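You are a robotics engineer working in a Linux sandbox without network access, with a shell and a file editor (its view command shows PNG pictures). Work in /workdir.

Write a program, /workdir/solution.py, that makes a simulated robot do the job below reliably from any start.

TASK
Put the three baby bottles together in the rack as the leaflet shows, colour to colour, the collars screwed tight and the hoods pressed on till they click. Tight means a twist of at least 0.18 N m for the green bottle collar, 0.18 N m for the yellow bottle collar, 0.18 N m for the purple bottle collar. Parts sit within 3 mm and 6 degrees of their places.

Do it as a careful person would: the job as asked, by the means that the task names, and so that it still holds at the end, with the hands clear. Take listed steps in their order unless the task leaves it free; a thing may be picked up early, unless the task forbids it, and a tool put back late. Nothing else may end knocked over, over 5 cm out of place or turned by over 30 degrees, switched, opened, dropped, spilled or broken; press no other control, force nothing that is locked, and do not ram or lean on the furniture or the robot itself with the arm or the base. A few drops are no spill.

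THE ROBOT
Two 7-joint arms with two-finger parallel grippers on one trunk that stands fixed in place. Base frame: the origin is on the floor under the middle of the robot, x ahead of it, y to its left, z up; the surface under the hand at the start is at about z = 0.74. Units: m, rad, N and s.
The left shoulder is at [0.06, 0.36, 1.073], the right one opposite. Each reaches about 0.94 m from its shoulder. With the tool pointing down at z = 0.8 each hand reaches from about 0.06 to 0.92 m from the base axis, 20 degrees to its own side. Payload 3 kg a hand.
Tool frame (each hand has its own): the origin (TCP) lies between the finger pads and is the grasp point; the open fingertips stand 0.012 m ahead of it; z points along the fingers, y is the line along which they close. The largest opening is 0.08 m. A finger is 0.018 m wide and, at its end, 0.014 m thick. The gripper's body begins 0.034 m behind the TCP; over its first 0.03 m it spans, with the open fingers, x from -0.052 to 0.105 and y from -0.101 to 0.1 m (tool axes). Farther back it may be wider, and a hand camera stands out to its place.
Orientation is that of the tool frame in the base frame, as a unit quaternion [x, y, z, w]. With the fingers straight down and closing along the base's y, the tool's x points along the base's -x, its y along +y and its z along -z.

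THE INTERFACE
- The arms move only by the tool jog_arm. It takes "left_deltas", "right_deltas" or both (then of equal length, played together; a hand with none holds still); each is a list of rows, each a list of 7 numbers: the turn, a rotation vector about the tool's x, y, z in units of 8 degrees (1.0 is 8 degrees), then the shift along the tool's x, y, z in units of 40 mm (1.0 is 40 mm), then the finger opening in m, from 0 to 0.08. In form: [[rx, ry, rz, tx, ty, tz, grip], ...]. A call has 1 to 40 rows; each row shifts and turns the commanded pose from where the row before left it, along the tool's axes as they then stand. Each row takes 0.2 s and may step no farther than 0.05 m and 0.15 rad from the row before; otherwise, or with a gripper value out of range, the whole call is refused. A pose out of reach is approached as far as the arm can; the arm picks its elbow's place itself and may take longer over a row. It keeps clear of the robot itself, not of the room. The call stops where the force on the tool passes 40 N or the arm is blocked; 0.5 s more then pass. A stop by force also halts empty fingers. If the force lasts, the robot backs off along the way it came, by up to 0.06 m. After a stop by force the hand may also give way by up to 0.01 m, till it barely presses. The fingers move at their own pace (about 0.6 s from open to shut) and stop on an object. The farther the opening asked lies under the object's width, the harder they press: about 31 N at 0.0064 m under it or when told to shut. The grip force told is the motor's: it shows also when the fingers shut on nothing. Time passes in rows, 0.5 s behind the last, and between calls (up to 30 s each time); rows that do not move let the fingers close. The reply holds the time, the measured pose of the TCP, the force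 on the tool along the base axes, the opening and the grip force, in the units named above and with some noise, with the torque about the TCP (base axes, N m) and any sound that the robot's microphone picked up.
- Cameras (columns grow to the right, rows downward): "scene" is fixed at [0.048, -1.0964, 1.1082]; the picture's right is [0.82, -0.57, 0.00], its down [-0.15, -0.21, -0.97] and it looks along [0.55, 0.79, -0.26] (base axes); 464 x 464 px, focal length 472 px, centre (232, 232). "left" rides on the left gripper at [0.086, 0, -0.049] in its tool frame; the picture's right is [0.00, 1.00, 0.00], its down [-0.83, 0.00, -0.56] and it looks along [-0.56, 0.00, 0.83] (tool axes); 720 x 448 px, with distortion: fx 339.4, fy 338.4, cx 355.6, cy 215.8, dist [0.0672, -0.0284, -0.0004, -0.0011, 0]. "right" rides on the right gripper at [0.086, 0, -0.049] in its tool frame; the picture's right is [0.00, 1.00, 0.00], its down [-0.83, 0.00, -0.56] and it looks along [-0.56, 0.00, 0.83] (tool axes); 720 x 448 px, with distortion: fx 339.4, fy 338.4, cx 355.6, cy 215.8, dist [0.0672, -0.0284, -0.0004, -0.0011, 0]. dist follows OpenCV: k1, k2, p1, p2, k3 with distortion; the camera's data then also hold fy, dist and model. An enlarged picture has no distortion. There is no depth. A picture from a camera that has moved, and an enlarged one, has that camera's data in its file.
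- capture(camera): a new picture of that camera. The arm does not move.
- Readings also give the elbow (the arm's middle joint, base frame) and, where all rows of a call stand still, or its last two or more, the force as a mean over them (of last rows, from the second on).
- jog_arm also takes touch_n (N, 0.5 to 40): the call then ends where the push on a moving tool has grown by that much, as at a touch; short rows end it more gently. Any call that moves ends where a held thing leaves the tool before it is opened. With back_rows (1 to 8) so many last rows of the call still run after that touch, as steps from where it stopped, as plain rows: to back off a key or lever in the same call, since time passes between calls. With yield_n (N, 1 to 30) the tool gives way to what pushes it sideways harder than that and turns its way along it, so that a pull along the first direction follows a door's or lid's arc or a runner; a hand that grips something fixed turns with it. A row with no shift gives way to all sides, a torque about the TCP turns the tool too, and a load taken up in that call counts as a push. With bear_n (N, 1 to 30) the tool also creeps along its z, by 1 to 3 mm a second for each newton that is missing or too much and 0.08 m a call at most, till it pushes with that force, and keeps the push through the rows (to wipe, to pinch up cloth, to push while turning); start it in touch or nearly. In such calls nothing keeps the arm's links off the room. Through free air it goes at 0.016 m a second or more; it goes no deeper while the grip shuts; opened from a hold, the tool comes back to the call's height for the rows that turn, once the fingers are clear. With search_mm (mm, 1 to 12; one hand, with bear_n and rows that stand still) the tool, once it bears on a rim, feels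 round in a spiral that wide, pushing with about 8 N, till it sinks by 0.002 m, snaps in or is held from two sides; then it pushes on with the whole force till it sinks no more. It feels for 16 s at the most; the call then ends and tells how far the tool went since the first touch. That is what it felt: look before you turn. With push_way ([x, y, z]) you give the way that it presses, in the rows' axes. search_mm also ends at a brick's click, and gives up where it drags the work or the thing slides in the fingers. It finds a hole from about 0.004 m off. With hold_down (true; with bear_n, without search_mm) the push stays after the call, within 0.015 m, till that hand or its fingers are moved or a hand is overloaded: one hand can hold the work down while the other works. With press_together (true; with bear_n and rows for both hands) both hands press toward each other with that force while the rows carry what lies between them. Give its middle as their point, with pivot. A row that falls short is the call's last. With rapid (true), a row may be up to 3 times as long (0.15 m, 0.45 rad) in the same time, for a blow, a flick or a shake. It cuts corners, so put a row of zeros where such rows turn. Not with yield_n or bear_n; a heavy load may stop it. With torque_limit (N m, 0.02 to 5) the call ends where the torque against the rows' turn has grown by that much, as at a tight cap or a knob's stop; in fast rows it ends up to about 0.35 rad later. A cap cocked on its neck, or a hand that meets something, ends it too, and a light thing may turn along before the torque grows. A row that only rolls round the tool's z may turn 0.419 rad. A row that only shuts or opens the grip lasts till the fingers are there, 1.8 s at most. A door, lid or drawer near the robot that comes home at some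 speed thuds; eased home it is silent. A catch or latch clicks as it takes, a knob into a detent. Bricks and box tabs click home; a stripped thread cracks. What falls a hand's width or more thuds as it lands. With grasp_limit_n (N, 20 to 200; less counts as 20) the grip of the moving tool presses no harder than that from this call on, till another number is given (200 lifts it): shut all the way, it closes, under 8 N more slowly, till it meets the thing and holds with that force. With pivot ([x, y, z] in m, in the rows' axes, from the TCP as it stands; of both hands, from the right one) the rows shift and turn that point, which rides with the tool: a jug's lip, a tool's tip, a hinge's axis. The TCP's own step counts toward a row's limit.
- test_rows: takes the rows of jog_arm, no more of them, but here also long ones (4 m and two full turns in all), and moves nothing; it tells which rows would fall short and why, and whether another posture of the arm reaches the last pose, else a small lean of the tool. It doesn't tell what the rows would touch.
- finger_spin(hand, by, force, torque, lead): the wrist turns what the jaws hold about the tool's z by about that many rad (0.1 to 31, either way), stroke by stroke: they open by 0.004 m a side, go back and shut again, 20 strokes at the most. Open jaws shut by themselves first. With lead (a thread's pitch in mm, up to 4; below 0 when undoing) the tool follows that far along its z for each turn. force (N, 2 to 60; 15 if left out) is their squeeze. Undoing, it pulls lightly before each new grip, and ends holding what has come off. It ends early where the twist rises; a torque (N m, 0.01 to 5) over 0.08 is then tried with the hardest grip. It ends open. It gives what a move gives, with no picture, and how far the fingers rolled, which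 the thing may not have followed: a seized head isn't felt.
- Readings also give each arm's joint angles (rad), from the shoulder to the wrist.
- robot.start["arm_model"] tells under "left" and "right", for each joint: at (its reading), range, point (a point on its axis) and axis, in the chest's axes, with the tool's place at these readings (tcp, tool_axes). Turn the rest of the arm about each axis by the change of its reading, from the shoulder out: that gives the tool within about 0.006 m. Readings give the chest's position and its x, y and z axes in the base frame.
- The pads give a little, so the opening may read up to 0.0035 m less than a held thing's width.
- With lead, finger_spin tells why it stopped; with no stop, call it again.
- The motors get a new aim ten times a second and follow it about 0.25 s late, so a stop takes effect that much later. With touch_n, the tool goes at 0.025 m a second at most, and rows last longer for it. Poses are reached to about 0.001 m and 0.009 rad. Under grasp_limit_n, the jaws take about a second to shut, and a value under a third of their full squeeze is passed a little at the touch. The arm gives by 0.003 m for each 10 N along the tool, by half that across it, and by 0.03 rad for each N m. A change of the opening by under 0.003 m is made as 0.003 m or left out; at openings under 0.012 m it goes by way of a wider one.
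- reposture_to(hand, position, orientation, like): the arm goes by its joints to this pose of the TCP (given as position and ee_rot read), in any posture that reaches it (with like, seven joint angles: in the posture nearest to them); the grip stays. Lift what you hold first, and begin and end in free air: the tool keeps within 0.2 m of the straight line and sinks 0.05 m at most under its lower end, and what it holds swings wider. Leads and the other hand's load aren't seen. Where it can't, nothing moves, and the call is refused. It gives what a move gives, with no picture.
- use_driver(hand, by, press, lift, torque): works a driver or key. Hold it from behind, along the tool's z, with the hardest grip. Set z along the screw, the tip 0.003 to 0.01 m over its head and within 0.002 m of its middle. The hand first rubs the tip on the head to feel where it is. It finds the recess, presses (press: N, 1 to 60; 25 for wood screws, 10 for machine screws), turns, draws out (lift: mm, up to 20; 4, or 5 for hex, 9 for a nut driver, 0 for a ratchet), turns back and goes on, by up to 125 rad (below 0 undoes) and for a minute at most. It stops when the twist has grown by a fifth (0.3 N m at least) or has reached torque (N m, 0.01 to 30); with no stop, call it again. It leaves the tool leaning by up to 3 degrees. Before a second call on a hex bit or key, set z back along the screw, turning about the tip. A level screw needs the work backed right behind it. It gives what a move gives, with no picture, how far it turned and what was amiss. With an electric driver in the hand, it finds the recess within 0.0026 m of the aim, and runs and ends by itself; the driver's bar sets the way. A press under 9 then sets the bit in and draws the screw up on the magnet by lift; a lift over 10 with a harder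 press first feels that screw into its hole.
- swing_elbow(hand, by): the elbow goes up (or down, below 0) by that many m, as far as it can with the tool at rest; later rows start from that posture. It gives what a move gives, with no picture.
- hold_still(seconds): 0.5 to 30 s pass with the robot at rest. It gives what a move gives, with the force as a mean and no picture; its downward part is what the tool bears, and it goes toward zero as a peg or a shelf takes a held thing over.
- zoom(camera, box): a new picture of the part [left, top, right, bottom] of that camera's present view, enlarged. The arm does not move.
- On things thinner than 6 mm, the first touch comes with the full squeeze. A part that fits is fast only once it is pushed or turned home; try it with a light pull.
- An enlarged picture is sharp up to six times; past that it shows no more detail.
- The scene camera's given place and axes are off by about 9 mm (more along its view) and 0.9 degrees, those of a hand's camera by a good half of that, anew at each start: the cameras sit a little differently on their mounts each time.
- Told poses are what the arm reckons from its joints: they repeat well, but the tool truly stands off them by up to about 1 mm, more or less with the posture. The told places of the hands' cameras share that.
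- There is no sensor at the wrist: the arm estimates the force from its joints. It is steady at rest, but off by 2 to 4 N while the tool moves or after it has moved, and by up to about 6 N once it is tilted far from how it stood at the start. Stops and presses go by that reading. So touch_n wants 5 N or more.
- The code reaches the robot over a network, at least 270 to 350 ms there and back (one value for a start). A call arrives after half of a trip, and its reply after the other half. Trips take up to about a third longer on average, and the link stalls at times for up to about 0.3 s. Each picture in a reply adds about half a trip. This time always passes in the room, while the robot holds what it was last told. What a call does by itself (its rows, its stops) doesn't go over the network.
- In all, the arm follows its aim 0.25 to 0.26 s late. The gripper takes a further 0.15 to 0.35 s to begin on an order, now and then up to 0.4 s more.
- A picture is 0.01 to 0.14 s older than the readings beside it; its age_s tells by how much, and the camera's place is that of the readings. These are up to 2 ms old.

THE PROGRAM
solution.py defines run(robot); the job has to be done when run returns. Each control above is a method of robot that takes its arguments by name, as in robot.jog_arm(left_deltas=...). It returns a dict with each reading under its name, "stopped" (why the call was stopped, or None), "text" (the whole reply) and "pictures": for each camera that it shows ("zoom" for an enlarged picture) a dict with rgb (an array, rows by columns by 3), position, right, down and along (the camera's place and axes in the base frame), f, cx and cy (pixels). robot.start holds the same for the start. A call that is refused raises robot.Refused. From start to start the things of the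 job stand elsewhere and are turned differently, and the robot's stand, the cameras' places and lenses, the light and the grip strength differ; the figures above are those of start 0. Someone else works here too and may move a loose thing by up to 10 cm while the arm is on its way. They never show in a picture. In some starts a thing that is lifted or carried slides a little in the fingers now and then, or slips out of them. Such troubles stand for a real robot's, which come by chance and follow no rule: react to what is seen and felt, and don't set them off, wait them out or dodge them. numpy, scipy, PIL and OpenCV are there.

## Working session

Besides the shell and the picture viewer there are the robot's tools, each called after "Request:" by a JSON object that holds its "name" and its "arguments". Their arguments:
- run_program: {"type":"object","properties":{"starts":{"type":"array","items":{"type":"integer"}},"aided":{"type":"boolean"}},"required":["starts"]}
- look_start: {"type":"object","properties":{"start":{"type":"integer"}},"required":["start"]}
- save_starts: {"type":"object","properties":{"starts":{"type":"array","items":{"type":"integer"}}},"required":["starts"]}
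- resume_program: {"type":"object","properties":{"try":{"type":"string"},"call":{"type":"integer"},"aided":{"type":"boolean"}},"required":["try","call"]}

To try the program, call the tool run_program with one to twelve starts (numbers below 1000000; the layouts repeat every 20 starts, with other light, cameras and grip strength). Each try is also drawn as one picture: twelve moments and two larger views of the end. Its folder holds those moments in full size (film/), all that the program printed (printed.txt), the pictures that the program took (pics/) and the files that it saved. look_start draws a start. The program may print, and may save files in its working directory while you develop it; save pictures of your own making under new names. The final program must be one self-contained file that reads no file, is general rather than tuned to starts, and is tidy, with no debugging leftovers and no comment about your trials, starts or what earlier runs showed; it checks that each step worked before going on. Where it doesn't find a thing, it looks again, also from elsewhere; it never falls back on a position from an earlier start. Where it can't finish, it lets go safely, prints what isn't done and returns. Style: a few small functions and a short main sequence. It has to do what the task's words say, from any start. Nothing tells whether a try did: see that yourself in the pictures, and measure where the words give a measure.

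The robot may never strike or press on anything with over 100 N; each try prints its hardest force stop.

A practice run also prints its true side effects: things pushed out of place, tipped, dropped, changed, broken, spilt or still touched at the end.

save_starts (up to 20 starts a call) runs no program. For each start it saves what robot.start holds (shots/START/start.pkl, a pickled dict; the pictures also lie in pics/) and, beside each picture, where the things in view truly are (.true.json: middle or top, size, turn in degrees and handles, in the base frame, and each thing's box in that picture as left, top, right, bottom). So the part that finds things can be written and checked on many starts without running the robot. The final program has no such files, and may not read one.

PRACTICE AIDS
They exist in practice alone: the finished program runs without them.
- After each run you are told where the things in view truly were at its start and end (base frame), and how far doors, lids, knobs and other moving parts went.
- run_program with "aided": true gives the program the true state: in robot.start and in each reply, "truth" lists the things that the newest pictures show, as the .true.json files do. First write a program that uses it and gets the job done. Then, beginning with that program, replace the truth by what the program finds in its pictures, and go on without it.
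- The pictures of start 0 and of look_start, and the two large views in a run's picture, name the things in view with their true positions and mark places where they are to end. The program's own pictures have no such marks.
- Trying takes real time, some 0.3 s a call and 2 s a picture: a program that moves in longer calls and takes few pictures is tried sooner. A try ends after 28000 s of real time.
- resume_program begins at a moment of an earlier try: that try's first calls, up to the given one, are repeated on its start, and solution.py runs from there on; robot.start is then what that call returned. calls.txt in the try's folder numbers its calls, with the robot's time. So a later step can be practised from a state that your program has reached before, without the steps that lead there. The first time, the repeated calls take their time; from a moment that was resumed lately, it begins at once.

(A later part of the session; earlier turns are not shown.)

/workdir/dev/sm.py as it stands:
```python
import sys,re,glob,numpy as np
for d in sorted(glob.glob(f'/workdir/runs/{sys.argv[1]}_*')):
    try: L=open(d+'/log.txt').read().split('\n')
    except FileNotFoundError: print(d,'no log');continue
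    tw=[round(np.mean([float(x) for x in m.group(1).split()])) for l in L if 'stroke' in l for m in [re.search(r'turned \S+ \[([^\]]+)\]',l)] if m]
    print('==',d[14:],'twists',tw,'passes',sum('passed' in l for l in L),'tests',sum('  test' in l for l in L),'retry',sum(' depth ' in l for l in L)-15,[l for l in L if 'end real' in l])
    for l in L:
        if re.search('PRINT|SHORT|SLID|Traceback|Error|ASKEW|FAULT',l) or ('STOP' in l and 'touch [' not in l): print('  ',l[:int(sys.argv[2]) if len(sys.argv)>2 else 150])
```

Request:
{"name": "run_program", "arguments": {"starts": [124,126,127,128,130,131], "aided": true}}

```text
start 124: the program ran to its end; ended at 1718 s after 1020 calls; force stops 0; side effects: none; picture: runs/040_start124/film.png
truly, at the start (base frame, m): green banded baby bottle middle [0.644, 0.2, 0.799], turned 89.0 degrees; green handle ring middle [0.553, -0.036, 0.765], turned 28.0 degrees; vent straw middle [0.838, -0.487, 0.752], turned 38.0 degrees; bottle teat middle [0.537, 0.09, 0.759], turned 124.0 degrees; yellow banded baby bottle middle [0.668, 0.067, 0.799], turned 0.0 degrees; yellow handle ring middle [0.826, 0.228, 0.765], turned -22.0 degrees; vent straw middle [0.582, -0.697, 0.752], turned 136.0 degrees; bottle teat middle [0.787, -0.009, 0.759], turned -177.0 degrees; purple banded baby bottle middle [0.842, 0.108, 0.799], turned 58.0 degrees; purple handle ring middle [0.535, 0.216, 0.765], turned 57.0 degrees; vent straw middle [0.629, -0.575, 0.752], turned -100.0 degrees; bottle teat middle [0.56, -0.129, 0.759], turned 4.0 degrees; green bottle collar middle [0.514, -0.373, 0.75], turned 150.0 degrees; green bottle hood middle [0.511, -0.519, 0.764], turned 99.0 degrees; yellow bottle collar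 middle [0.454, -0.29, 0.75], turned 170.0 degrees; yellow bottle hood middle [0.687, -0.676, 0.764], turned 99.0 degrees
truly, at the end (base frame, m): green banded baby bottle middle [0.694, -0.074, 0.807], turned -61.0 degrees; green handle ring middle [0.694, -0.074, 0.827], turned -89.0 degrees; vent straw middle [0.693, -0.324, 0.83], turned -61.0 degrees; bottle teat middle [0.693, -0.324, 0.887], turned -99.0 degrees; yellow banded baby bottle middle [0.694, -0.199, 0.807], turned 90.0 degrees; yellow handle ring middle [0.694, -0.199, 0.827], turned -88.0 degrees; vent straw middle [0.695, -0.199, 0.83], turned -23.0 degrees; purple banded baby bottle middle [0.693, -0.324, 0.807], turned -129.0 degrees; purple handle ring middle [0.693, -0.324, 0.827], turned -90.0 degrees; vent straw middle [0.694, -0.075, 0.83], turned -63.0 degrees; bottle teat middle [0.694, -0.075, 0.887], turned 154.0 degrees; green bottle collar middle [0.694, -0.074, 0.862], turned -168.0 degrees; green bottle hood middle [0.694, -0.074, 0.888], turned 135.0 degrees; yellow bottle collar middle [0.694, -0.199, 0.862], turned -120.0 degrees; yellow bottle hood middle [0.694, -0.199, 0.888], turned 134.0 degrees; purple bottle collar middle [0.693, -0.324, 0.862], turned -17.0 degrees
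Trouble: the yellow bottle left the fingers
Trouble: the beige teat isn't where it was
Trouble: the green collar left the fingers

start 126: the program ran to its end; ended at 1053 s after 546 calls; force stops 0; side effects: none; picture: runs/040_start126/film.png
truly, at the start (base frame, m): green banded baby bottle middle [0.72, 0.154, 0.799], turned -92.0 degrees; green handle ring middle [0.606, 0.189, 0.765], turned -140.0 degrees; vent straw middle [0.601, -0.637, 0.752], turned -8.0 degrees; bottle teat middle [0.502, -0.003, 0.759], turned 92.0 degrees; yellow banded baby bottle middle [0.797, 0.197, 0.799], turned 96.0 degrees; yellow handle ring middle [0.461, 0.225, 0.765], turned 72.0 degrees; vent straw middle [0.703, -0.586, 0.752], turned 91.0 degrees; bottle teat middle [0.391, -0.405, 0.759], turned -153.0 degrees; purple banded baby bottle middle [0.646, 0.301, 0.799], turned -140.0 degrees; purple handle ring middle [0.539, 0.37, 0.765], turned 95.0 degrees; vent straw middle [0.52, -0.589, 0.752], turned -135.0 degrees; bottle teat middle [0.493, -0.27, 0.759], turned 95.0 degrees; green bottle collar middle [0.436, -0.077, 0.75], turned 42.0 degrees; green bottle hood middle [0.479, -0.428, 0.764], turned 180.0 degrees; yellow bottle collar middle [0.355, -0.066, 0.75], turned 177.0 degrees; yellow bottle hood middle [0.422, -0.209, 0.764], turned 163.0 degrees
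truly, at the end (base frame, m): green banded baby bottle middle [0.59, -0.024, 0.807], turned -114.0 degrees; green handle ring middle [0.59, -0.023, 0.827], turned -90.0 degrees; vent straw middle [0.515, -0.266, 0.765], turned 34.0 degrees; bottle teat middle [0.502, -0.003, 0.759], turned 92.0 degrees; yellow banded baby bottle middle [0.59, -0.149, 0.807], turned 75.0 degrees; yellow handle ring middle [0.59, -0.149, 0.827], turned 91.0 degrees; vent straw middle [0.59, -0.024, 0.83], turned 101.0 degrees; bottle teat middle [0.391, -0.405, 0.759], turned -153.0 degrees; purple banded baby bottle middle [0.59, -0.274, 0.807], turned 28.0 degrees; purple handle ring middle [0.591, -0.274, 0.827], turned -90.0 degrees; vent straw middle [0.59, -0.149, 0.83], turned 49.0 degrees; bottle teat middle [0.493, -0.27, 0.759], turned 95.0 degrees; green bottle collar middle [0.436, -0.077, 0.75], turned 42.0 degrees; green bottle hood middle [0.479, -0.428, 0.764], turned 180.0 degrees; yellow bottle collar middle [0.355, -0.066, 0.75], turned 177.0 degrees; yellow bottle hood middle [0.419, -0.179, 0.764], turned 45.0 degrees
Trouble: the purple bottle left the fingers
Trouble: the purple bottle isn't where it was
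Trouble: the purple ring left the fingers
Trouble: the blue straw left the fingers
Trouble: the right arm fell short
Trouble: the right arm fell short
Trouble: the right arm fell short
Trouble: the right arm fell short
Trouble: the right arm fell short
Trouble: stuck
Not done: the green bottle, from its teat on
Not done: the yellow bottle, from its teat on
Not done: the purple bottle, from its straw on

start 127: the program ran to its end; ended at 3005 s after 1506 calls; force stops 0; side effects: bb collar yellow on the floor; picture: runs/040_start127/film.png
truly, at the start (base frame, m): green banded baby bottle middle [0.716, 0.18, 0.799], turned -114.0 degrees; green handle ring middle [0.565, -0.036, 0.765], turned 89.0 degrees; vent straw middle [0.894, -0.583, 0.752], turned -98.0 degrees; bottle teat middle [0.641, -0.261, 0.759], turned 111.0 degrees; yellow banded baby bottle middle [0.855, 0.101, 0.799], turned -22.0 degrees; yellow handle ring middle [0.652, 0.348, 0.765], turned -142.0 degrees; vent straw middle [0.65, -0.502, 0.752], turned 55.0 degrees; bottle teat middle [0.573, 0.075, 0.759], turned -45.0 degrees; purple banded baby bottle middle [0.821, 0.226, 0.799], turned -86.0 degrees; purple handle ring middle [0.6, 0.163, 0.765], turned 21.0 degrees; vent straw middle [0.546, -0.267, 0.752], turned 18.0 degrees; bottle teat middle [0.677, -0.399, 0.759], turned -142.0 degrees; green bottle collar middle [0.478, -0.4, 0.75], turned -84.0 degrees; green bottle hood middle [0.909, -0.485, 0.764], turned 145.0 degrees; yellow bottle collar middle [0.638, -0.16, 0.75], turned 127.0 degrees; yellow bottle hood middle [0.557, -0.382, 0.764], turned 136.0 degrees
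truly, at the end (base frame, m): green banded baby bottle middle [0.741, -0.023, 0.807], turned 37.0 degrees; green handle ring middle [0.742, -0.024, 0.827], turned 90.0 degrees; vent straw middle [0.741, -0.023, 0.83], turned -134.0 degrees; bottle teat middle [0.742, -0.274, 0.887], turned -88.0 degrees; yellow banded baby bottle middle [0.742, -0.15, 0.807], turned -15.0 degrees; yellow handle ring middle [0.742, -0.149, 0.827], turned -90.0 degrees; vent straw middle [0.742, -0.15, 0.83], turned 95.0 degrees; bottle teat middle [0.741, -0.023, 0.887], turned 94.0 degrees; purple banded baby bottle middle [0.742, -0.274, 0.807], turned 104.0 degrees; purple handle ring middle [0.743, -0.274, 0.827], turned -89.0 degrees; vent straw middle [0.743, -0.274, 0.83], turned -40.0 degrees; bottle teat middle [0.742, -0.15, 0.887], turned -161.0 degrees; green bottle collar middle [0.741, -0.023, 0.862], turned 19.0 degrees; green bottle hood middle [0.581, -0.141, 0.764], turned 99.0 degrees; yellow bottle collar middle [-0.428, 0.01, 0.023], turned -43.0 degrees; yellow bottle hood middle [0.557, -0.382, 0.764], turned 136.0 degrees
Trouble: the green bottle left the fingers
Trouble: the yellow bottle left the fingers
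Trouble: the green ring left the fingers
Trouble: the green collar left the fingers
Trouble: the green collar isn't where it was
Trouble: the yellow collar left the fingers
Trouble: no collar for the yellow bottle is to be seen
Trouble: no collar for the yellow bottle is to be seen
Trouble: no collar for the yellow bottle is to be seen
Trouble: no collar for the yellow bottle is to be seen
Trouble: no collar for the yellow bottle is to be seen
Trouble: no collar for the yellow bottle is to be seen
Trouble: no collar for the yellow bottle is to be seen
Trouble: no collar for the yellow bottle is to be seen
Trouble: no collar for the yellow bottle is to be seen
Trouble: no collar for the yellow bottle is to be seen
Trouble: no collar for the yellow bottle is to be seen
Trouble: no collar for the yellow bottle is to be seen
Trouble: no collar for the yellow bottle is to be seen
Trouble: the green hood can't be brought to the rack in this hold
Trouble: the green hood can't be brought to the rack in this hold
Trouble: stuck
Not done: the green bottle, from its hood on
Not done: the yellow bottle, from its collar on
Not done: the purple bottle, from its hood on

start 128: the program ran to its end; ended at 629 s after 333 calls; force stops 0; side effects: none; picture: runs/040_start128/film.png
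truly, at the start (base frame, m): green banded baby bottle middle [0.574, 0.15, 0.799], turned 159.0 degrees; green handle ring middle [0.795, 0.126, 0.765], turned -162.0 degrees; vent straw middle [0.749, -0.575, 0.752], turned 69.0 degrees; bottle teat middle [0.535, -0.315, 0.759], turned 77.0 degrees; yellow banded baby bottle middle [0.696, 0.245, 0.799], turned -15.0 degrees; yellow handle ring middle [0.585, 0.295, 0.765], turned -125.0 degrees; vent straw middle [0.47, -0.505, 0.752], turned -155.0 degrees; bottle teat middle [0.532, -0.095, 0.759], turned 159.0 degrees; purple banded baby bottle middle [0.856, 0.269, 0.799], turned -21.0 degrees; purple handle ring middle [0.463, 0.245, 0.765], turned -109.0 degrees; vent straw middle [0.706, -0.666, 0.752], turned -95.0 degrees; bottle teat middle [0.441, -0.031, 0.759], turned 41.0 degrees; green bottle collar middle [0.542, -0.593, 0.75], turned -80.0 degrees; green bottle hood middle [0.613, -0.394, 0.764], turned -118.0 degrees; yellow bottle collar middle [0.531, -0.221, 0.75], turned 117.0 degrees; yellow bottle hood middle [0.834, -0.48, 0.764], turned 118.0 degrees
truly, at the end (base frame, m): green banded baby bottle middle [0.691, -0.025, 0.807], turned 122.0 degrees; green handle ring middle [0.691, -0.025, 0.827], turned -90.0 degrees; vent straw middle [0.749, -0.575, 0.752], turned 69.0 degrees; bottle teat middle [0.535, -0.315, 0.759], turned 77.0 degrees; yellow banded baby bottle middle [0.69, -0.15, 0.807], turned 12.0 degrees; yellow handle ring middle [0.69, -0.15, 0.827], turned -91.0 degrees; vent straw middle [0.47, -0.505, 0.752], turned -155.0 degrees; bottle teat middle [0.542, 0.06, 0.759], turned 157.0 degrees; purple banded baby bottle middle [0.691, -0.275, 0.807], turned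 -15.0 degrees; purple handle ring middle [0.615, -0.106, 0.765], turned -85.0 degrees; vent straw middle [0.706, -0.666, 0.752], turned -95.0 degrees; bottle teat middle [0.441, -0.031, 0.759], turned 41.0 degrees; green bottle collar middle [0.542, -0.593, 0.75], turned -80.0 degrees; green bottle hood middle [0.613, -0.394, 0.764], turned -118.0 degrees; yellow bottle collar middle [0.5, -0.18, 0.75], turned -48.0 degrees; yellow bottle hood middle [0.834, -0.48, 0.764], turned 118.0 degrees
Trouble: the yellow ring left the fingers
Trouble: the purple ring left the fingers
Trouble: the beige teat isn't where it was
Trouble: the right arm fell short
Trouble: the right arm fell short
Trouble: the right arm fell short
Trouble: the right arm fell short
Trouble: the right arm fell short
Trouble: the right arm fell short
Trouble: stuck
Not done: the green bottle, from its straw on
Not done: the yellow bottle, from its straw on
Not done: the purple bottle, from its ring on

start 130: the program ran to its end; ended at 901 s after 451 calls; force stops 0; side effects: none; picture: runs/040_start130/film.png
truly, at the start (base frame, m): green banded baby bottle middle [0.681, 0.052, 0.799], turned 117.0 degrees; green handle ring middle [0.479, -0.026, 0.765], turned -103.0 degrees; vent straw middle [0.543, -0.412, 0.752], turned -15.0 degrees; bottle teat middle [0.4, -0.19, 0.759], turned 73.0 degrees; yellow banded baby bottle middle [0.863, 0.129, 0.799], turned 107.0 degrees; yellow handle ring middle [0.72, 0.297, 0.765], turned 116.0 degrees; vent straw middle [0.408, -0.574, 0.752], turned 58.0 degrees; bottle teat middle [0.551, -0.097, 0.759], turned 175.0 degrees; purple banded baby bottle middle [0.607, 0.151, 0.799], turned -65.0 degrees; purple handle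 ring middle [0.488, 0.102, 0.765], turned 3.0 degrees; vent straw middle [0.446, -0.672, 0.752], turned 96.0 degrees; bottle teat middle [0.552, -0.345, 0.759], turned 91.0 degrees; green bottle collar middle [0.442, -0.262, 0.75], turned 8.0 degrees; green bottle hood middle [0.519, -0.518, 0.764], turned -1.0 degrees; yellow bottle collar middle [0.453, -0.124, 0.75], turned -2.0 degrees; yellow bottle hood middle [0.529, -0.596, 0.764], turned -89.0 degrees
truly, at the end (base frame, m): green banded baby bottle middle [0.641, -0.074, 0.807], turned 137.0 degrees; green handle ring middle [0.641, -0.075, 0.827], turned -89.0 degrees; vent straw middle [0.543, -0.412, 0.752], turned -15.0 degrees; bottle teat middle [0.4, -0.19, 0.759], turned 73.0 degrees; yellow banded baby bottle middle [0.641, -0.2, 0.807], turned 142.0 degrees; yellow handle ring middle [0.521, -0.181, 0.765], turned 30.0 degrees; vent straw middle [0.408, -0.574, 0.752], turned 58.0 degrees; bottle teat middle [0.551, -0.097, 0.759], turned 175.0 degrees; purple banded baby bottle middle [0.64, -0.325, 0.807], turned -88.0 degrees; purple handle ring middle [0.48, 0.072, 0.758], turned -1.0 degrees; vent straw middle [0.446, -0.672, 0.752], turned 96.0 degrees; bottle teat middle [0.552, -0.345, 0.759], turned 91.0 degrees; green bottle collar middle [0.442, -0.262, 0.75], turned 8.0 degrees; green bottle hood middle [0.519, -0.518, 0.764], turned -1.0 degrees; yellow bottle collar middle [0.453, -0.124, 0.75], turned -2.0 degrees; yellow bottle hood middle [0.529, -0.596, 0.764], turned -89.0 degrees
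Trouble: the yellow ring left the fingers
Trouble: the yellow ring clings to a finger
Trouble: the purple ring left the fingers
Trouble: the purple ring clings to a finger
Trouble: stuck
Not done: the green bottle, from its straw on
Not done: the yellow bottle, from its ring on
Not done: the purple bottle, from its ring on

start 131: the program ran to its end; ended at 2694 s after 1294 calls; force stops 1, the hardest at 40 N; side effects: none; picture: runs/040_start131/film.png
truly, at the start (base frame, m): green banded baby bottle middle [0.714, 0.215, 0.799], turned 113.0 degrees; green handle ring middle [0.477, 0.094, 0.765], turned 110.0 degrees; vent straw middle [0.452, -0.321, 0.752], turned 90.0 degrees; bottle teat middle [0.414, -0.009, 0.759], turned -41.0 degrees; yellow banded baby bottle middle [0.622, 0.123, 0.799], turned -34.0 degrees; yellow handle ring middle [0.636, 0.393, 0.765], turned -5.0 degrees; vent straw middle [0.688, -0.431, 0.776], turned -106.0 degrees; bottle teat middle [0.374, 0.074, 0.759], turned 113.0 degrees; purple banded baby bottle middle [0.619, 0.229, 0.799], turned -64.0 degrees; purple handle ring middle [0.491, 0.233, 0.765], turned 151.0 degrees; vent straw middle [0.434, -0.603, 0.752], turned -169.0 degrees; bottle teat middle [0.476, -0.224, 0.759], turned -63.0 degrees; green bottle collar middle [0.514, -0.393, 0.75], turned 7.0 degrees; green bottle hood middle [0.372, -0.415, 0.764], turned -32.0 degrees; yellow bottle collar middle [0.349, -0.335, 0.75], turned 85.0 degrees; yellow bottle hood middle [0.472, -0.477, 0.764], turned 20.0 degrees
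truly, at the end (base frame, m): green banded baby bottle middle [0.592, -0.023, 0.807], turned -56.0 degrees; green handle ring middle [0.593, -0.022, 0.827], turned -90.0 degrees; vent straw middle [0.594, -0.147, 0.83], turned 145.0 degrees; yellow banded baby bottle middle [0.593, -0.147, 0.807], turned -12.0 degrees; yellow handle ring middle [0.594, -0.146, 0.827], turned 85.0 degrees; bottle teat middle [0.514, -0.078, 0.751], turned -76.0 degrees; purple banded baby bottle middle [0.592, -0.273, 0.807], turned 135.0 degrees; purple handle ring middle [0.591, -0.273, 0.827], turned 91.0 degrees; vent straw middle [0.592, -0.273, 0.83], turned -70.0 degrees; green bottle hood middle [0.592, -0.023, 0.888], turned -3.0 degrees; yellow bottle collar middle [0.349, -0.335, 0.75], turned 85.0 degrees; yellow bottle hood middle [0.472, -0.477, 0.764], turned 20.0 degrees; purple bottle collar middle [0.592, -0.273, 0.862], turned -30.0 degrees; purple bottle hood middle [0.592, -0.273, 0.888], turned 150.0 degrees
Trouble: the beige teat left the fingers
Trouble: the beige teat left the fingers
Trouble: the beige teat left the fingers
Trouble: no teat for the yellow bottle is to be seen
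Trouble: no teat for the yellow bottle is to be seen
Trouble: no teat for the yellow bottle is to be seen
Trouble: no teat for the yellow bottle is to be seen
Trouble: no teat for the yellow bottle is to be seen
Trouble: no teat for the yellow bottle is to be seen
Trouble: no teat for the yellow bottle is to be seen
Trouble: no teat for the yellow bottle is to be seen
Trouble: no teat for the yellow bottle is to be seen
Trouble: the purple collar left the fingers
Trouble: the purple collar doesn't sit in its place
Not done: the yellow bottle, from its teat on
```

```bash
cd /workdir; python dev/sm.py 040 170 | grep -v "left the fingers" | grep -v SLID
```

```text
== 040_start124 twists [44, 40, 39] passes 8 tests 15 retry 0 ['[1020 1718s] end real 3980 cpu 53']
   [17 36s]   SHORT left goal [ 702.2   29.5 1120. ] [ 63.1 -15.    0. ] at [ 746.4  194.1 1118. ] [-41.4 -14.9  -0.3] [0.288, 0.958, -0.049, 0.431, -0.08, 1.986, -0.49] clo
   [102 209s] FAULT yellow bottle right [ 688.  -161.1 1000.4]
   [119 246s] picked yellow bottle ASKEW right [ 689.1 -237.8  797.7] [69.2 21.3  2.5] slant -75 open 60 cost 2.4 w 34.2
   [123 255s] passed yellow bottle ASKEW right [ 471.4 -184.9  855.6] [ 30.1 -55.2  -0.2] slant -75 open 60 cost 2.4 w 34.1
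   [449 837s]   STOP stopped in row 1 (right hand): the held thing left the tool [] {} [0.5995, -0.4594, 0.756] [-0.5, 0.8, 0.5] 0.0274
   [483 879s] PRINT Trouble: the beige teat isn't where it was
   [523 949s] FAULT green collar right [ 573.4 -273.7  876.8]
== 040_start126 twists [] passes 13 tests 5 retry -5 ['[546 1052s] end real 1200 cpu 55']
   [122 254s] FAULT purple bottle left [574.3 215.6 921.8]
   [135 285s] PRINT Trouble: the purple bottle isn't where it was
   [150 320s] picked purple bottle ASKEW left [667.1 373.4 768.3] [ 71.8 -34.1  -1.8] slant 60 open 60 cost 1.3 w 34.2
   [155 334s] passed purple bottle ASKEW left [418.6  18.8 858.7] [-120.1   55.     0.2] slant 60 open 60 cost 1.3 w 33.8
   [251 504s] FAULT purple ring left [528.4 324.8 812.8]
   [317 625s] FAULT blue straw right [ 544.6 -244.6  903.8]
   [531 1035s]   SHORT right goal [ 360. -580. 1120.] [0. 0. 0.] at [ 399.9 -309.   933.4] [61.8 14.4 -0.8] [-1.089, 0.059, 1.052, 2.433, -2.834, -0.576, 1.772] clock: 1035.
   [531 1035s] PRINT Trouble: the right arm fell short
   [534 1039s]   SHORT right goal [ 360. -580. 1120.] [0. 0. 0.] at [ 397.7 -316.6  938.5] [59.8 14.3 -1.9] [-1.656, 0.058, 1.609, 2.449, -2.862, -0.569, 1.817] clock: 1038.
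   [534 1039s] PRINT Trouble: the right arm fell short
   [537 1042s]   SHORT right goal [ 360. -580. 1120.] [0. 0. 0.] at [ 397.3 -319.1  939.3] [59.3 14.3 -1.8] [-1.737, 0.065, 1.688, 2.45, -2.878, -0.569, 1.836] clock: 1042.1
   [537 1042s] PRINT Trouble: the right arm fell short
   [540 1046s]   SHORT right goal [ 360. -580. 1120.] [0. 0. 0.] at [ 396.  -325.6  942.6] [57.5 14.3 -2.1] [-2.056, 0.061, 1.986, 2.461, -2.868, -0.569, 1.841] clock: 1045.
   [540 1046s] PRINT Trouble: the right arm fell short
   [543 1049s]   SHORT right goal [ 360. -580. 1120.] [0. 0. 0.] at [ 394.8 -327.2  944.5] [56.9 14.4 -2.1] [-2.135, 0.068, 2.063, 2.463, -2.876, -0.572, 1.855] clock: 1049.
   [543 1049s] PRINT Trouble: the right arm fell short
   [543 1049s] PRINT Trouble: stuck
   [546 1052s]   SHORT right goal [ 360. -580. 1120.] [0. 0. 0.] at [ 393.4 -329.8  943.3] [56.4 14.3 -2.1] [-2.182, 0.068, 2.1, 2.47, -2.873, -0.569, 1.85] clock: 1052.4 | 
   [546 1052s] PRINT Not done: the green bottle, from its teat on
   [546 1052s] PRINT Not done: the yellow bottle, from its teat on
   [546 1052s] PRINT Not done: the purple bottle, from its straw on
== 040_start127 twists [35, 34] passes 12 tests 33 retry -1 ['[1506 3005s] end real 4191 cpu 78']
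   [43 113s] FAULT green bottle left [658.6  85.7 919.1]
   [85 194s] FAULT yellow bottle left [776.9  74.7 900.5]
   [189 384s]   STOP stopped in row 5 (right hand): the held thing left the tool [] {} [0.673, -0.0289, 0.9174] [-0.1, -0.2, 0.7] 0.0035
   [547 1009s] FAULT green collar right [ 550.8 -298.5  840.9]
   [559 1031s] PRINT Trouble: the green collar isn't where it was
   [710 1262s] FAULT yellow collar right [ 740.5 -149.3  945.5]
   [795 1464s] PRINT Trouble: no collar for the yellow bottle is to be seen
   [835 1565s] PRINT Trouble: no collar for the yellow bottle is to be seen
   [875 1666s] PRINT Trouble: no collar for the yellow bottle is to be seen
   [915 1765s] PRINT Trouble: no collar for the yellow bottle is to be seen
   [1103 2092s] PRINT Trouble: no collar for the yellow bottle is to be seen
   [1143 2191s] PRINT Trouble: no collar for the yellow bottle is to be seen
   [1183 2291s] PRINT Trouble: no collar for the yellow bottle is to be seen
   [1223 2393s] PRINT Trouble: no collar for the yellow bottle is to be seen
   [1264 2494s] PRINT Trouble: no collar for the yellow bottle is to be seen
   [1304 2593s] PRINT Trouble: no collar for the yellow bottle is to be seen
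   [1345 2697s] PRINT Trouble: no collar for the yellow bottle is to be seen
   [1386 2797s] PRINT Trouble: no collar for the yellow bottle is to be seen
   [1426 2898s] PRINT Trouble: no collar for the yellow bottle is to be seen
   [1466 2954s] PRINT Trouble: the green hood can't be brought to the rack in this hold
   [1497 2984s] PRINT Trouble: the green hood can't be brought to the rack in this hold
   [1497 2984s] PRINT Trouble: stuck
   [1506 3005s] PRINT Not done: the green bottle, from its hood on
   [1506 3005s] PRINT Not done: the yellow bottle, from its collar on
   [1506 3005s] PRINT Not done: the purple bottle, from its hood on
== 040_start128 twists [] passes 7 tests 0 retry -10 ['[333 629s] end real 749 cpu 37']
   [181 364s] FAULT yellow ring left [555.3 138.  810. ]
   [225 442s] FAULT purple ring right [ 642.8 -163.8  934.7]
   [238 470s] PRINT Trouble: the beige teat isn't where it was
   [250 492s]   STOP stopped in row 2 (left hand): the held thing left the tool [] {} [0.4987, -0.04, 0.7639] [-0.1, -1.5, -1.6] 0.0187
   [315 607s]   SHORT right goal [ 360. -580. 1120.] [0. 0. 0.] at [ 445.3 -319.4  944.9] [ 0.2 12.4  0.1] [-0.878, 0.119, 1.079, 2.316, 2.876, -0.569, -2.751] clock: 606.6 
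   [315 607s] PRINT Trouble: the right arm fell short
   [318 610s]   SHORT right goal [ 360. -580. 1120.] [0. 0. 0.] at [ 443.8 -321.7  947. ] [ 0.2 12.5  0.1] [-0.956, 0.117, 1.15, 2.321, 2.876, -0.572, -2.756] clock: 610.4 |
   [318 610s] PRINT Trouble: the right arm fell short
   [321 614s]   SHORT right goal [ 360. -580. 1120.] [0. 0. 0.] at [ 443.  -324.1  948.8] [ 0.3 12.9  0.2] [-1.061, 0.113, 1.25, 2.33, 2.876, -0.567, -2.761] clock: 614.2 | 
   [321 614s] PRINT Trouble: the right arm fell short
   [324 618s]   SHORT right goal [ 360. -580. 1120.] [0. 0. 0.] at [ 441.9 -326.8  951.4] [ 0.1 12.9  0.2] [-1.148, 0.113, 1.33, 2.334, 2.875, -0.572, -2.766] clock: 618.0 |
   [324 618s] PRINT Trouble: the right arm fell short
   [327 622s]   SHORT right goal [ 360. -580. 1120.] [0. 0. 0.] at [ 441.4 -328.8  953.4] [ 0.2 13.4  0.4] [-1.253, 0.112, 1.429, 2.339, 2.875, -0.567, -2.773] clock: 621.7 
   [327 622s] PRINT Trouble: the right arm fell short
   [330 626s]   SHORT right goal [ 360. -580. 1120.] [0. 0. 0.] at [ 439.8 -331.   955.6] [ 0.2 13.4  0.3] [-1.333, 0.113, 1.504, 2.344, 2.876, -0.572, -2.78] clock: 625.5 |
   [330 626s] PRINT Trouble: the right arm fell short
   [330 626s] PRINT Trouble: stuck
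   [333 629s]   SHORT right goal [ 360. -580. 1120.] [0. 0. 0.] at [ 437.9 -336.5  958.7] [ 0.3 13.9  0.5] [-1.506, 0.117, 1.663, 2.356, 2.876, -0.569, -2.794] clock: 628.6 
   [333 629s] PRINT Not done: the green bottle, from its straw on
   [333 629s] PRINT Not done: the yellow bottle, from its straw on
   [333 629s] PRINT Not done: the purple bottle, from its ring on
== 040_start130 twists [] passes 13 tests 16 retry -11 ['[451 900s] end real 997 cpu 51']
   [148 292s] FAULT yellow ring left [608.2 149.2 839.3]
   [175 351s] PRINT Trouble: the yellow ring clings to a finger
   [251 517s] picked yellow ring ASKEW left [507.6 -10.8 765.8] [-18.3  -9.7   0.5] slant 60 open 24 cost 1.4 w 6.0
   [255 525s] passed yellow ring ASKEW left [593.5  63.3 769.4] [-59.9  35.6   0.3] slant 60 open 24 cost 1.4 w 6.0
   [279 568s]   STOP stopped in row 7 (right hand): the held thing left the tool [] {} [0.5219, 0.0073, 0.8378] [1.3, 0.4, -0.7] 0.0133
   [309 620s] PRINT Trouble: the purple ring clings to a finger
   [450 896s] PRINT Trouble: stuck
   [451 900s] PRINT Not done: the green bottle, from its straw on
   [451 900s] PRINT Not done: the yellow bottle, from its ring on
   [451 900s] PRINT Not done: the purple bottle, from its ring on
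== 040_start131 twists [50, 30] passes 10 tests 0 retry 0 ['[1294 2694s] end real 4125 cpu 95']
   [228 454s] picked blue straw ASKEW right [ 649.  -437.4  814. ] [188.4  -1.6  -0.2] slant 45 open 48 cost 1.3 w 10.9
   [234 471s] passed blue straw ASKEW right [ 513.8 -627.2  762.2] [-119.8  -34.7    0.1] slant 45 open 48 cost 1.3 w 10.9
   [373 721s] FAULT beige teat right [ 504.9 -206.   888.9]
   [391 757s]   STOP stopped in row 2 (right hand): the held thing left the tool [] {} [0.3745, 0.0733, 0.7643] [0.4, 0.4, -1.7] 0.0213
   [393 760s]   STOP stopped in row 9 (right hand): the held thing left the tool ['heard: thud'] {} [0.5583, -0.1149, 0.9167] [-1.8, 0.5, -1.5] 0.0199
   [469 939s] picked beige teat ASKEW left [420.9 -49.8 760.4] [-89.9  29.7   2. ] slant -80 open 52 cost 2.6 w 21.3
   [473 951s] passed beige teat ASKEW left [484.  127.9 764.8] [ 59.7 -54.9  -0. ] slant -80 open 52 cost 2.6 w 21.7
   [488 979s]   STOP stopped in row 3 (right hand): the held thing left the tool [] {} [0.483, 0.1252, 0.773] [-0.2, -0.3, -1.1] 0.0178
   [539 1101s]   STOP stopped in row 1 (right hand): the held thing left the tool [] {'grasp_limit_n': 20} [0.4834, 0.1266, 0.7563] [-0.8, -1.3, 0.7] 0.0178
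   [593 1222s] PRINT Trouble: no teat for the yellow bottle is to be seen
   [631 1322s] PRINT Trouble: no teat for the yellow bottle is to be seen
   [669 1422s] PRINT Trouble: no teat for the yellow bottle is to be seen
   [707 1520s] PRINT Trouble: no teat for the yellow bottle is to be seen
   [745 1621s] PRINT Trouble: no teat for the yellow bottle is to be seen
   [783 1722s] PRINT Trouble: no teat for the yellow bottle is to be seen
   [821 1818s] PRINT Trouble: no teat for the yellow bottle is to be seen
   [859 1920s] PRINT Trouble: no teat for the yellow bottle is to be seen
   [899 2022s] PRINT Trouble: no teat for the yellow bottle is to be seen
   [1006 2208s]   STOP stopped in row 4 (right hand): the force on the tool passed its limit at 40 N (the readings are from after the stop) [] {} [0.5926, -0.0227, 0.8765] [
   [1066 2295s] FAULT purple collar right [ 591.2 -275.5  944.8]
   [1096 2362s] picked purple collar ASKEW right [ 583.3 -272.3  899.4] [ 2.1 -6.6  1.2] slant -35 open 66 cost 0.9 w 46.5
   [1100 2371s] passed purple collar ASKEW right [ 420.6 -178.1  762.4] [ 89.8 -29.7   0.3] slant -35 open 66 cost 0.9 w 46.5
   [1126 2417s] PRINT Trouble: the purple collar doesn't sit in its place
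   [1294 2694s] PRINT Not done: the yellow bottle, from its teat on
```

```bash
cd /workdir
sed -n '/FAULT yellow ring/,$p' runs/040_start130/log.txt | grep -v "  test" | cut -c1-190 | head -80
```

```text
[148 292s] FAULT yellow ring left [608.2 149.2 839.3]
[149 295s] PRINT Trouble: the yellow ring left the fingers
[161 326s] follow yellow ring [618.6 179.4 758.5] sup 0.96 seen 1.00 pic 161 err [-0.4 -0.6  0.5] tilt 69.4/70 yaw -61.2/119.0
[165 333s] picked yellow ring  right [646.6 139.2 765.8] [29.   4.3  0.2] slant -65 open 24 cost 0.8 w 5.9
[169 342s]   STOP stopped in row 7 (right hand): touch [] {'touch_n': 6} [0.4617, -0.0319, 0.7672] [-2.4, -0.2, -0.4] 0.0059
[169 342s] passed yellow ring  right [461.7 -31.9 767.2] [-60.  -55.2   0.5] slant -65 open 24 cost 0.8 w 5.9
[174 348s] follow yellow ring [503.1  -0.4 765. ] sup 0.06 seen 0.87 pic 174 err [  1.1  20.6 -22. ] tilt 0.0/36 yaw -154.0/51.0
[175 351s] PRINT Trouble: the yellow ring clings to a finger
[178 355s]   STOP stopped in row 4 (right hand): touch [] {'touch_n': 6} [0.462, -0.0318, 0.7774] [-2.5, -0.7, -0.1] 0.0079
[178 355s] passed yellow ring  right [462.  -31.8 777.4] [-60.  -55.1   0.1] slant -65 open 24 cost 0.8 w 7.9
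[183 361s] follow yellow ring [501.    1.1 765. ] sup 0.12 seen 0.84 pic 183 err [-1.   2.1  7. ] tilt 0.0/70 yaw -150.4/38.0
[195 393s] follow yellow ring [502.1  -1.4 756.4] sup 0.94 seen 1.00 pic 195 err [ 0.1 -0.4 -1.6] tilt 69.3/70 yaw -141.9/38.0
[199 400s] picked yellow ring  left [466.4 -34.7 764.2] [-52.4   9.4   0.3] slant -60 open 24 cost 0.9 w 6.2
[203 410s] passed yellow ring  left [687.   63.6 764.7] [ 59.9 -55.3   0.2] slant -60 open 24 cost 0.9 w 6.1
[209 418s] follow yellow ring [641.  82. 765.] sup 0.05 seen 0.84 pic 209 err [-14. -10. -20.] tilt 0.0/38 yaw -31.8/169.0
[221 452s] follow yellow ring [672.  107.  758.3] sup 0.96 seen 1.00 pic 221 err [-0.  -0.   0.3] tilt 69.3/70 yaw -48.9/131.0
[225 459s] picked yellow ring  right [707.3  72.7 765.5] [41.3  4.1 -0.2] slant -65 open 24 cost 1.3 w 5.9
[229 470s]   STOP stopped in row 7 (right hand): touch [] {'touch_n': 6} [0.4617, -0.0307, 0.7674] [-1.4, 0.3, -0.6] 0.0059
[229 470s] passed yellow ring  right [461.7 -30.7 767.4] [-60.1 -55.2   0.9] slant -65 open 24 cost 1.3 w 5.9
[234 476s] follow yellow ring [502.1  -2.  765. ] sup 0.05 seen 0.84 pic 234 err [  1.1  18.  -22. ] tilt 0.0/39 yaw -155.4/52.0
[247 510s] follow yellow ring [527.2  34.  756.8] sup 0.95 seen 0.87 pic 247 err [ 0.2  0.  -1.2] tilt 69.6/70 yaw -108.2/-109.0
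[251 517s] picked yellow ring ASKEW left [507.6 -10.8 765.8] [-18.3  -9.7   0.5] slant 60 open 24 cost 1.4 w 6.0
[255 525s]   STOP stopped in row 8 (left hand): touch [] {'touch_n': 6} [0.5935, 0.0633, 0.7694] [-0.8, 1.1, 1.1] 0.006
[255 525s] passed yellow ring ASKEW left [593.5  63.3 769.4] [-59.9  35.6   0.3] slant 60 open 24 cost 1.4 w 6.0
[260 532s] follow yellow ring [638.7  84.7 765. ] sup 0.22 seen 1.00 pic 260 err [-4.3  9.7  7. ] tilt 0.0/70 yaw -149.8/-149.0
[271 556s] follow purple ring [488.5 102.1 765. ] sup 0.94 seen 1.00 pic 271 err [ 0.5  0.1 -0. ] tilt 0.0/0 yaw 2.7/3.0
[275 563s] picked purple ring  right [488.8 103.3 789.1] [ 2.6 -0.  -0.3] slant 0 open 72 cost 0.7 w 51.0
[279 568s]   STOP stopped in row 7 (right hand): the held thing left the tool [] {} [0.5219, 0.0073, 0.8378] [1.3, 0.4, -0.7] 0.0133
[279 568s] PRINT Trouble: the purple ring left the fingers
[291 595s] follow purple ring [514.8  19.8 758.6] sup 0.94 seen 1.00 pic 291 err [ 0.8 -0.2  0.6] tilt 69.3/70 yaw 17.1/17.0
[295 602s] picked purple ring  right [466.1   9.2 765.6] [107.3   8.9  -0.4] slant -60 open 24 cost 0.9 w 6.1
[303 611s]   STOP stopped in row 7 (right hand): touch [] {'touch_n': 6} [0.4684, -0.0177, 0.7665] [2.5, 1.1, 1.5] 0.0061
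[303 611s] passed purple ring  right [468.4 -17.7 766.5] [149.8 -54.8  -0.1] slant -60 open 24 cost 0.9 w 6.1
[308 618s] follow purple ring [499.  23. 765.] sup 0.04 seen 0.86 pic 308 err [ 19.   1. -22.] tilt 0.0/37 yaw 60.5/39.0
[309 620s] PRINT Trouble: the purple ring clings to a finger
[316 625s]   STOP stopped in row 3 (right hand): touch [] {'touch_n': 6} [0.4681, -0.0183, 0.7789] [1.7, 0.6, 1.5] 0.0078
[316 625s] passed purple ring  right [468.1 -18.3 778.9] [150.2 -55.1   0.2] slant -60 open 24 cost 0.9 w 7.8
[321 630s] follow purple ring [507.4  13.9 765. ] sup 0.12 seen 0.95 pic 321 err [-5.6  5.9  7. ] tilt 0.0/70 yaw 50.5/37.0
[333 663s] follow purple ring [513.5   7.9 758.6] sup 0.93 seen 1.00 pic 333 err [ 0.5 -0.1  0.6] tilt 69.2/70 yaw 37.6/37.0
[337 670s] picked purple ring  right [472.6 -18.  766.2] [127.5   9.    0.1] slant -60 open 24 cost 1.0 w 5.9
[345 679s]   STOP stopped in row 8 (right hand): touch [] {'touch_n': 6} [0.4676, -0.0177, 0.7663] [1.3, 0.7, 2.7] 0.0059
[345 679s] passed purple ring  right [467.6 -17.7 766.3] [149.7 -55.   -0.6] slant -60 open 24 cost 1.0 w 5.9
[350 685s] follow purple ring [498.3  26.4 765. ] sup 0.11 seen 0.89 pic 350 err [ 8.3 -1.6  7. ] tilt 0.0/70 yaw 55.1/26.0
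[362 718s] follow purple ring [490.2  28.  758.3] sup 0.93 seen 1.00 pic 362 err [0.2 0.  0.3] tilt 69.3/70 yaw 26.6/26.0
[366 725s] picked purple ring  right [443.9   9.9 765.8] [116.6   8.9  -0. ] slant -60 open 24 cost 0.9 w 5.9
[374 735s]   STOP stopped in row 7 (right hand): touch [] {'touch_n': 6} [0.4673, -0.0177, 0.7664] [2.6, 1.0, 2.2] 0.0059
[374 735s] passed purple ring  right [467.3 -17.7 766.4] [150.  -54.8  -0.6] slant -60 open 24 cost 0.9 w 5.9
[379 741s] follow purple ring [498.5  17.9 765. ] sup 0.10 seen 0.90 pic 379 err [-3.5  3.9  7. ] tilt 0.0/70 yaw 61.2/45.0
[391 768s] follow purple ring [501.9  14.9 757.3] sup 0.94 seen 0.85 pic 391 err [-0.1  0.9 -0.7] tilt 69.6/70 yaw 45.3/45.0
[395 775s] picked purple ring  left [533.6  52.3 765.4] [-44.8  -9.5  -0.1] slant 60 open 24 cost 1.3 w 6.1
[399 783s]   STOP stopped in row 7 (left hand): touch [] {'touch_n': 6} [0.5292, 0.0887, 0.7692] [-0.7, 0.3, 0.9] 0.0061
[399 783s] passed purple ring  left [529.2  88.7 769.2] [-90.1  35.7   0. ] slant 60 open 24 cost 1.3 w 6.1
[404 789s] follow purple ring [480.7  82.6 765. ] sup 0.20 seen 1.00 pic 404 err [ 0.7 10.6  7. ] tilt 0.0/70 yaw -0.7/-1.0
[416 831s] follow yellow ring [643.7  75.1 758.5] sup 0.91 seen 1.00 pic 416 err [0.7 0.1 0.5] tilt 69.3/70 yaw 30.7/-149.0
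[420 838s] picked yellow ring  right [684.  104.3 765.8] [120.7   9.1  -0.2] slant -60 open 24 cost 1.1 w 5.9
[425 854s]   STOP stopped in row 8 (right hand): touch [] {'touch_n': 6} [0.4137, -0.3233, 0.7657] [-1.1, -1.2, 1.7] 0.0059
[425 854s] passed yellow ring  right [ 413.7 -323.3  765.7] [-119.9  -54.9    0.5] slant -60 open 24 cost 1.1 w 5.9
[430 860s] follow yellow ring [ 464.7 -342.6  765. ] sup 0.84 seen 0.90 pic 430 err [-0.3 -0.6 -0. ] tilt 0.0/0 yaw 150.4/-30.0
[435 874s] follow yellow ring [ 465.2 -341.9  765. ] sup 0.93 seen 1.00 pic 435 err [ 0.2  0.1 -0. ] tilt 0.0/0 yaw 150.4/-30.0
[439 881s] picked yellow ring  right [ 464.5 -341.5  789. ] [-29.5  -0.3   0.2] slant 0 open 72 cost 0.9 w 51.0
[444 889s] passed yellow ring  right [ 520.2 -180.7  789. ] [29.8 -0.1 -0.1] slant -0 open 72 cost 0.9 w 51.0
[450 896s] follow yellow ring [ 520.8 -180.5  765. ] sup 0.93 seen 1.00 pic 450 err [-0.2  0.5  0. ] tilt 0.0/0 yaw -150.4/30.0
[450 896s] PRINT Trouble: stuck
[451 900s] PRINT Not done: the green bottle, from its straw on
[451 900s] PRINT Not done: the yellow bottle, from its ring on
[451 900s] PRINT Not done: the purple bottle, from its ring on
[451 900s] end real 997 cpu 51
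```

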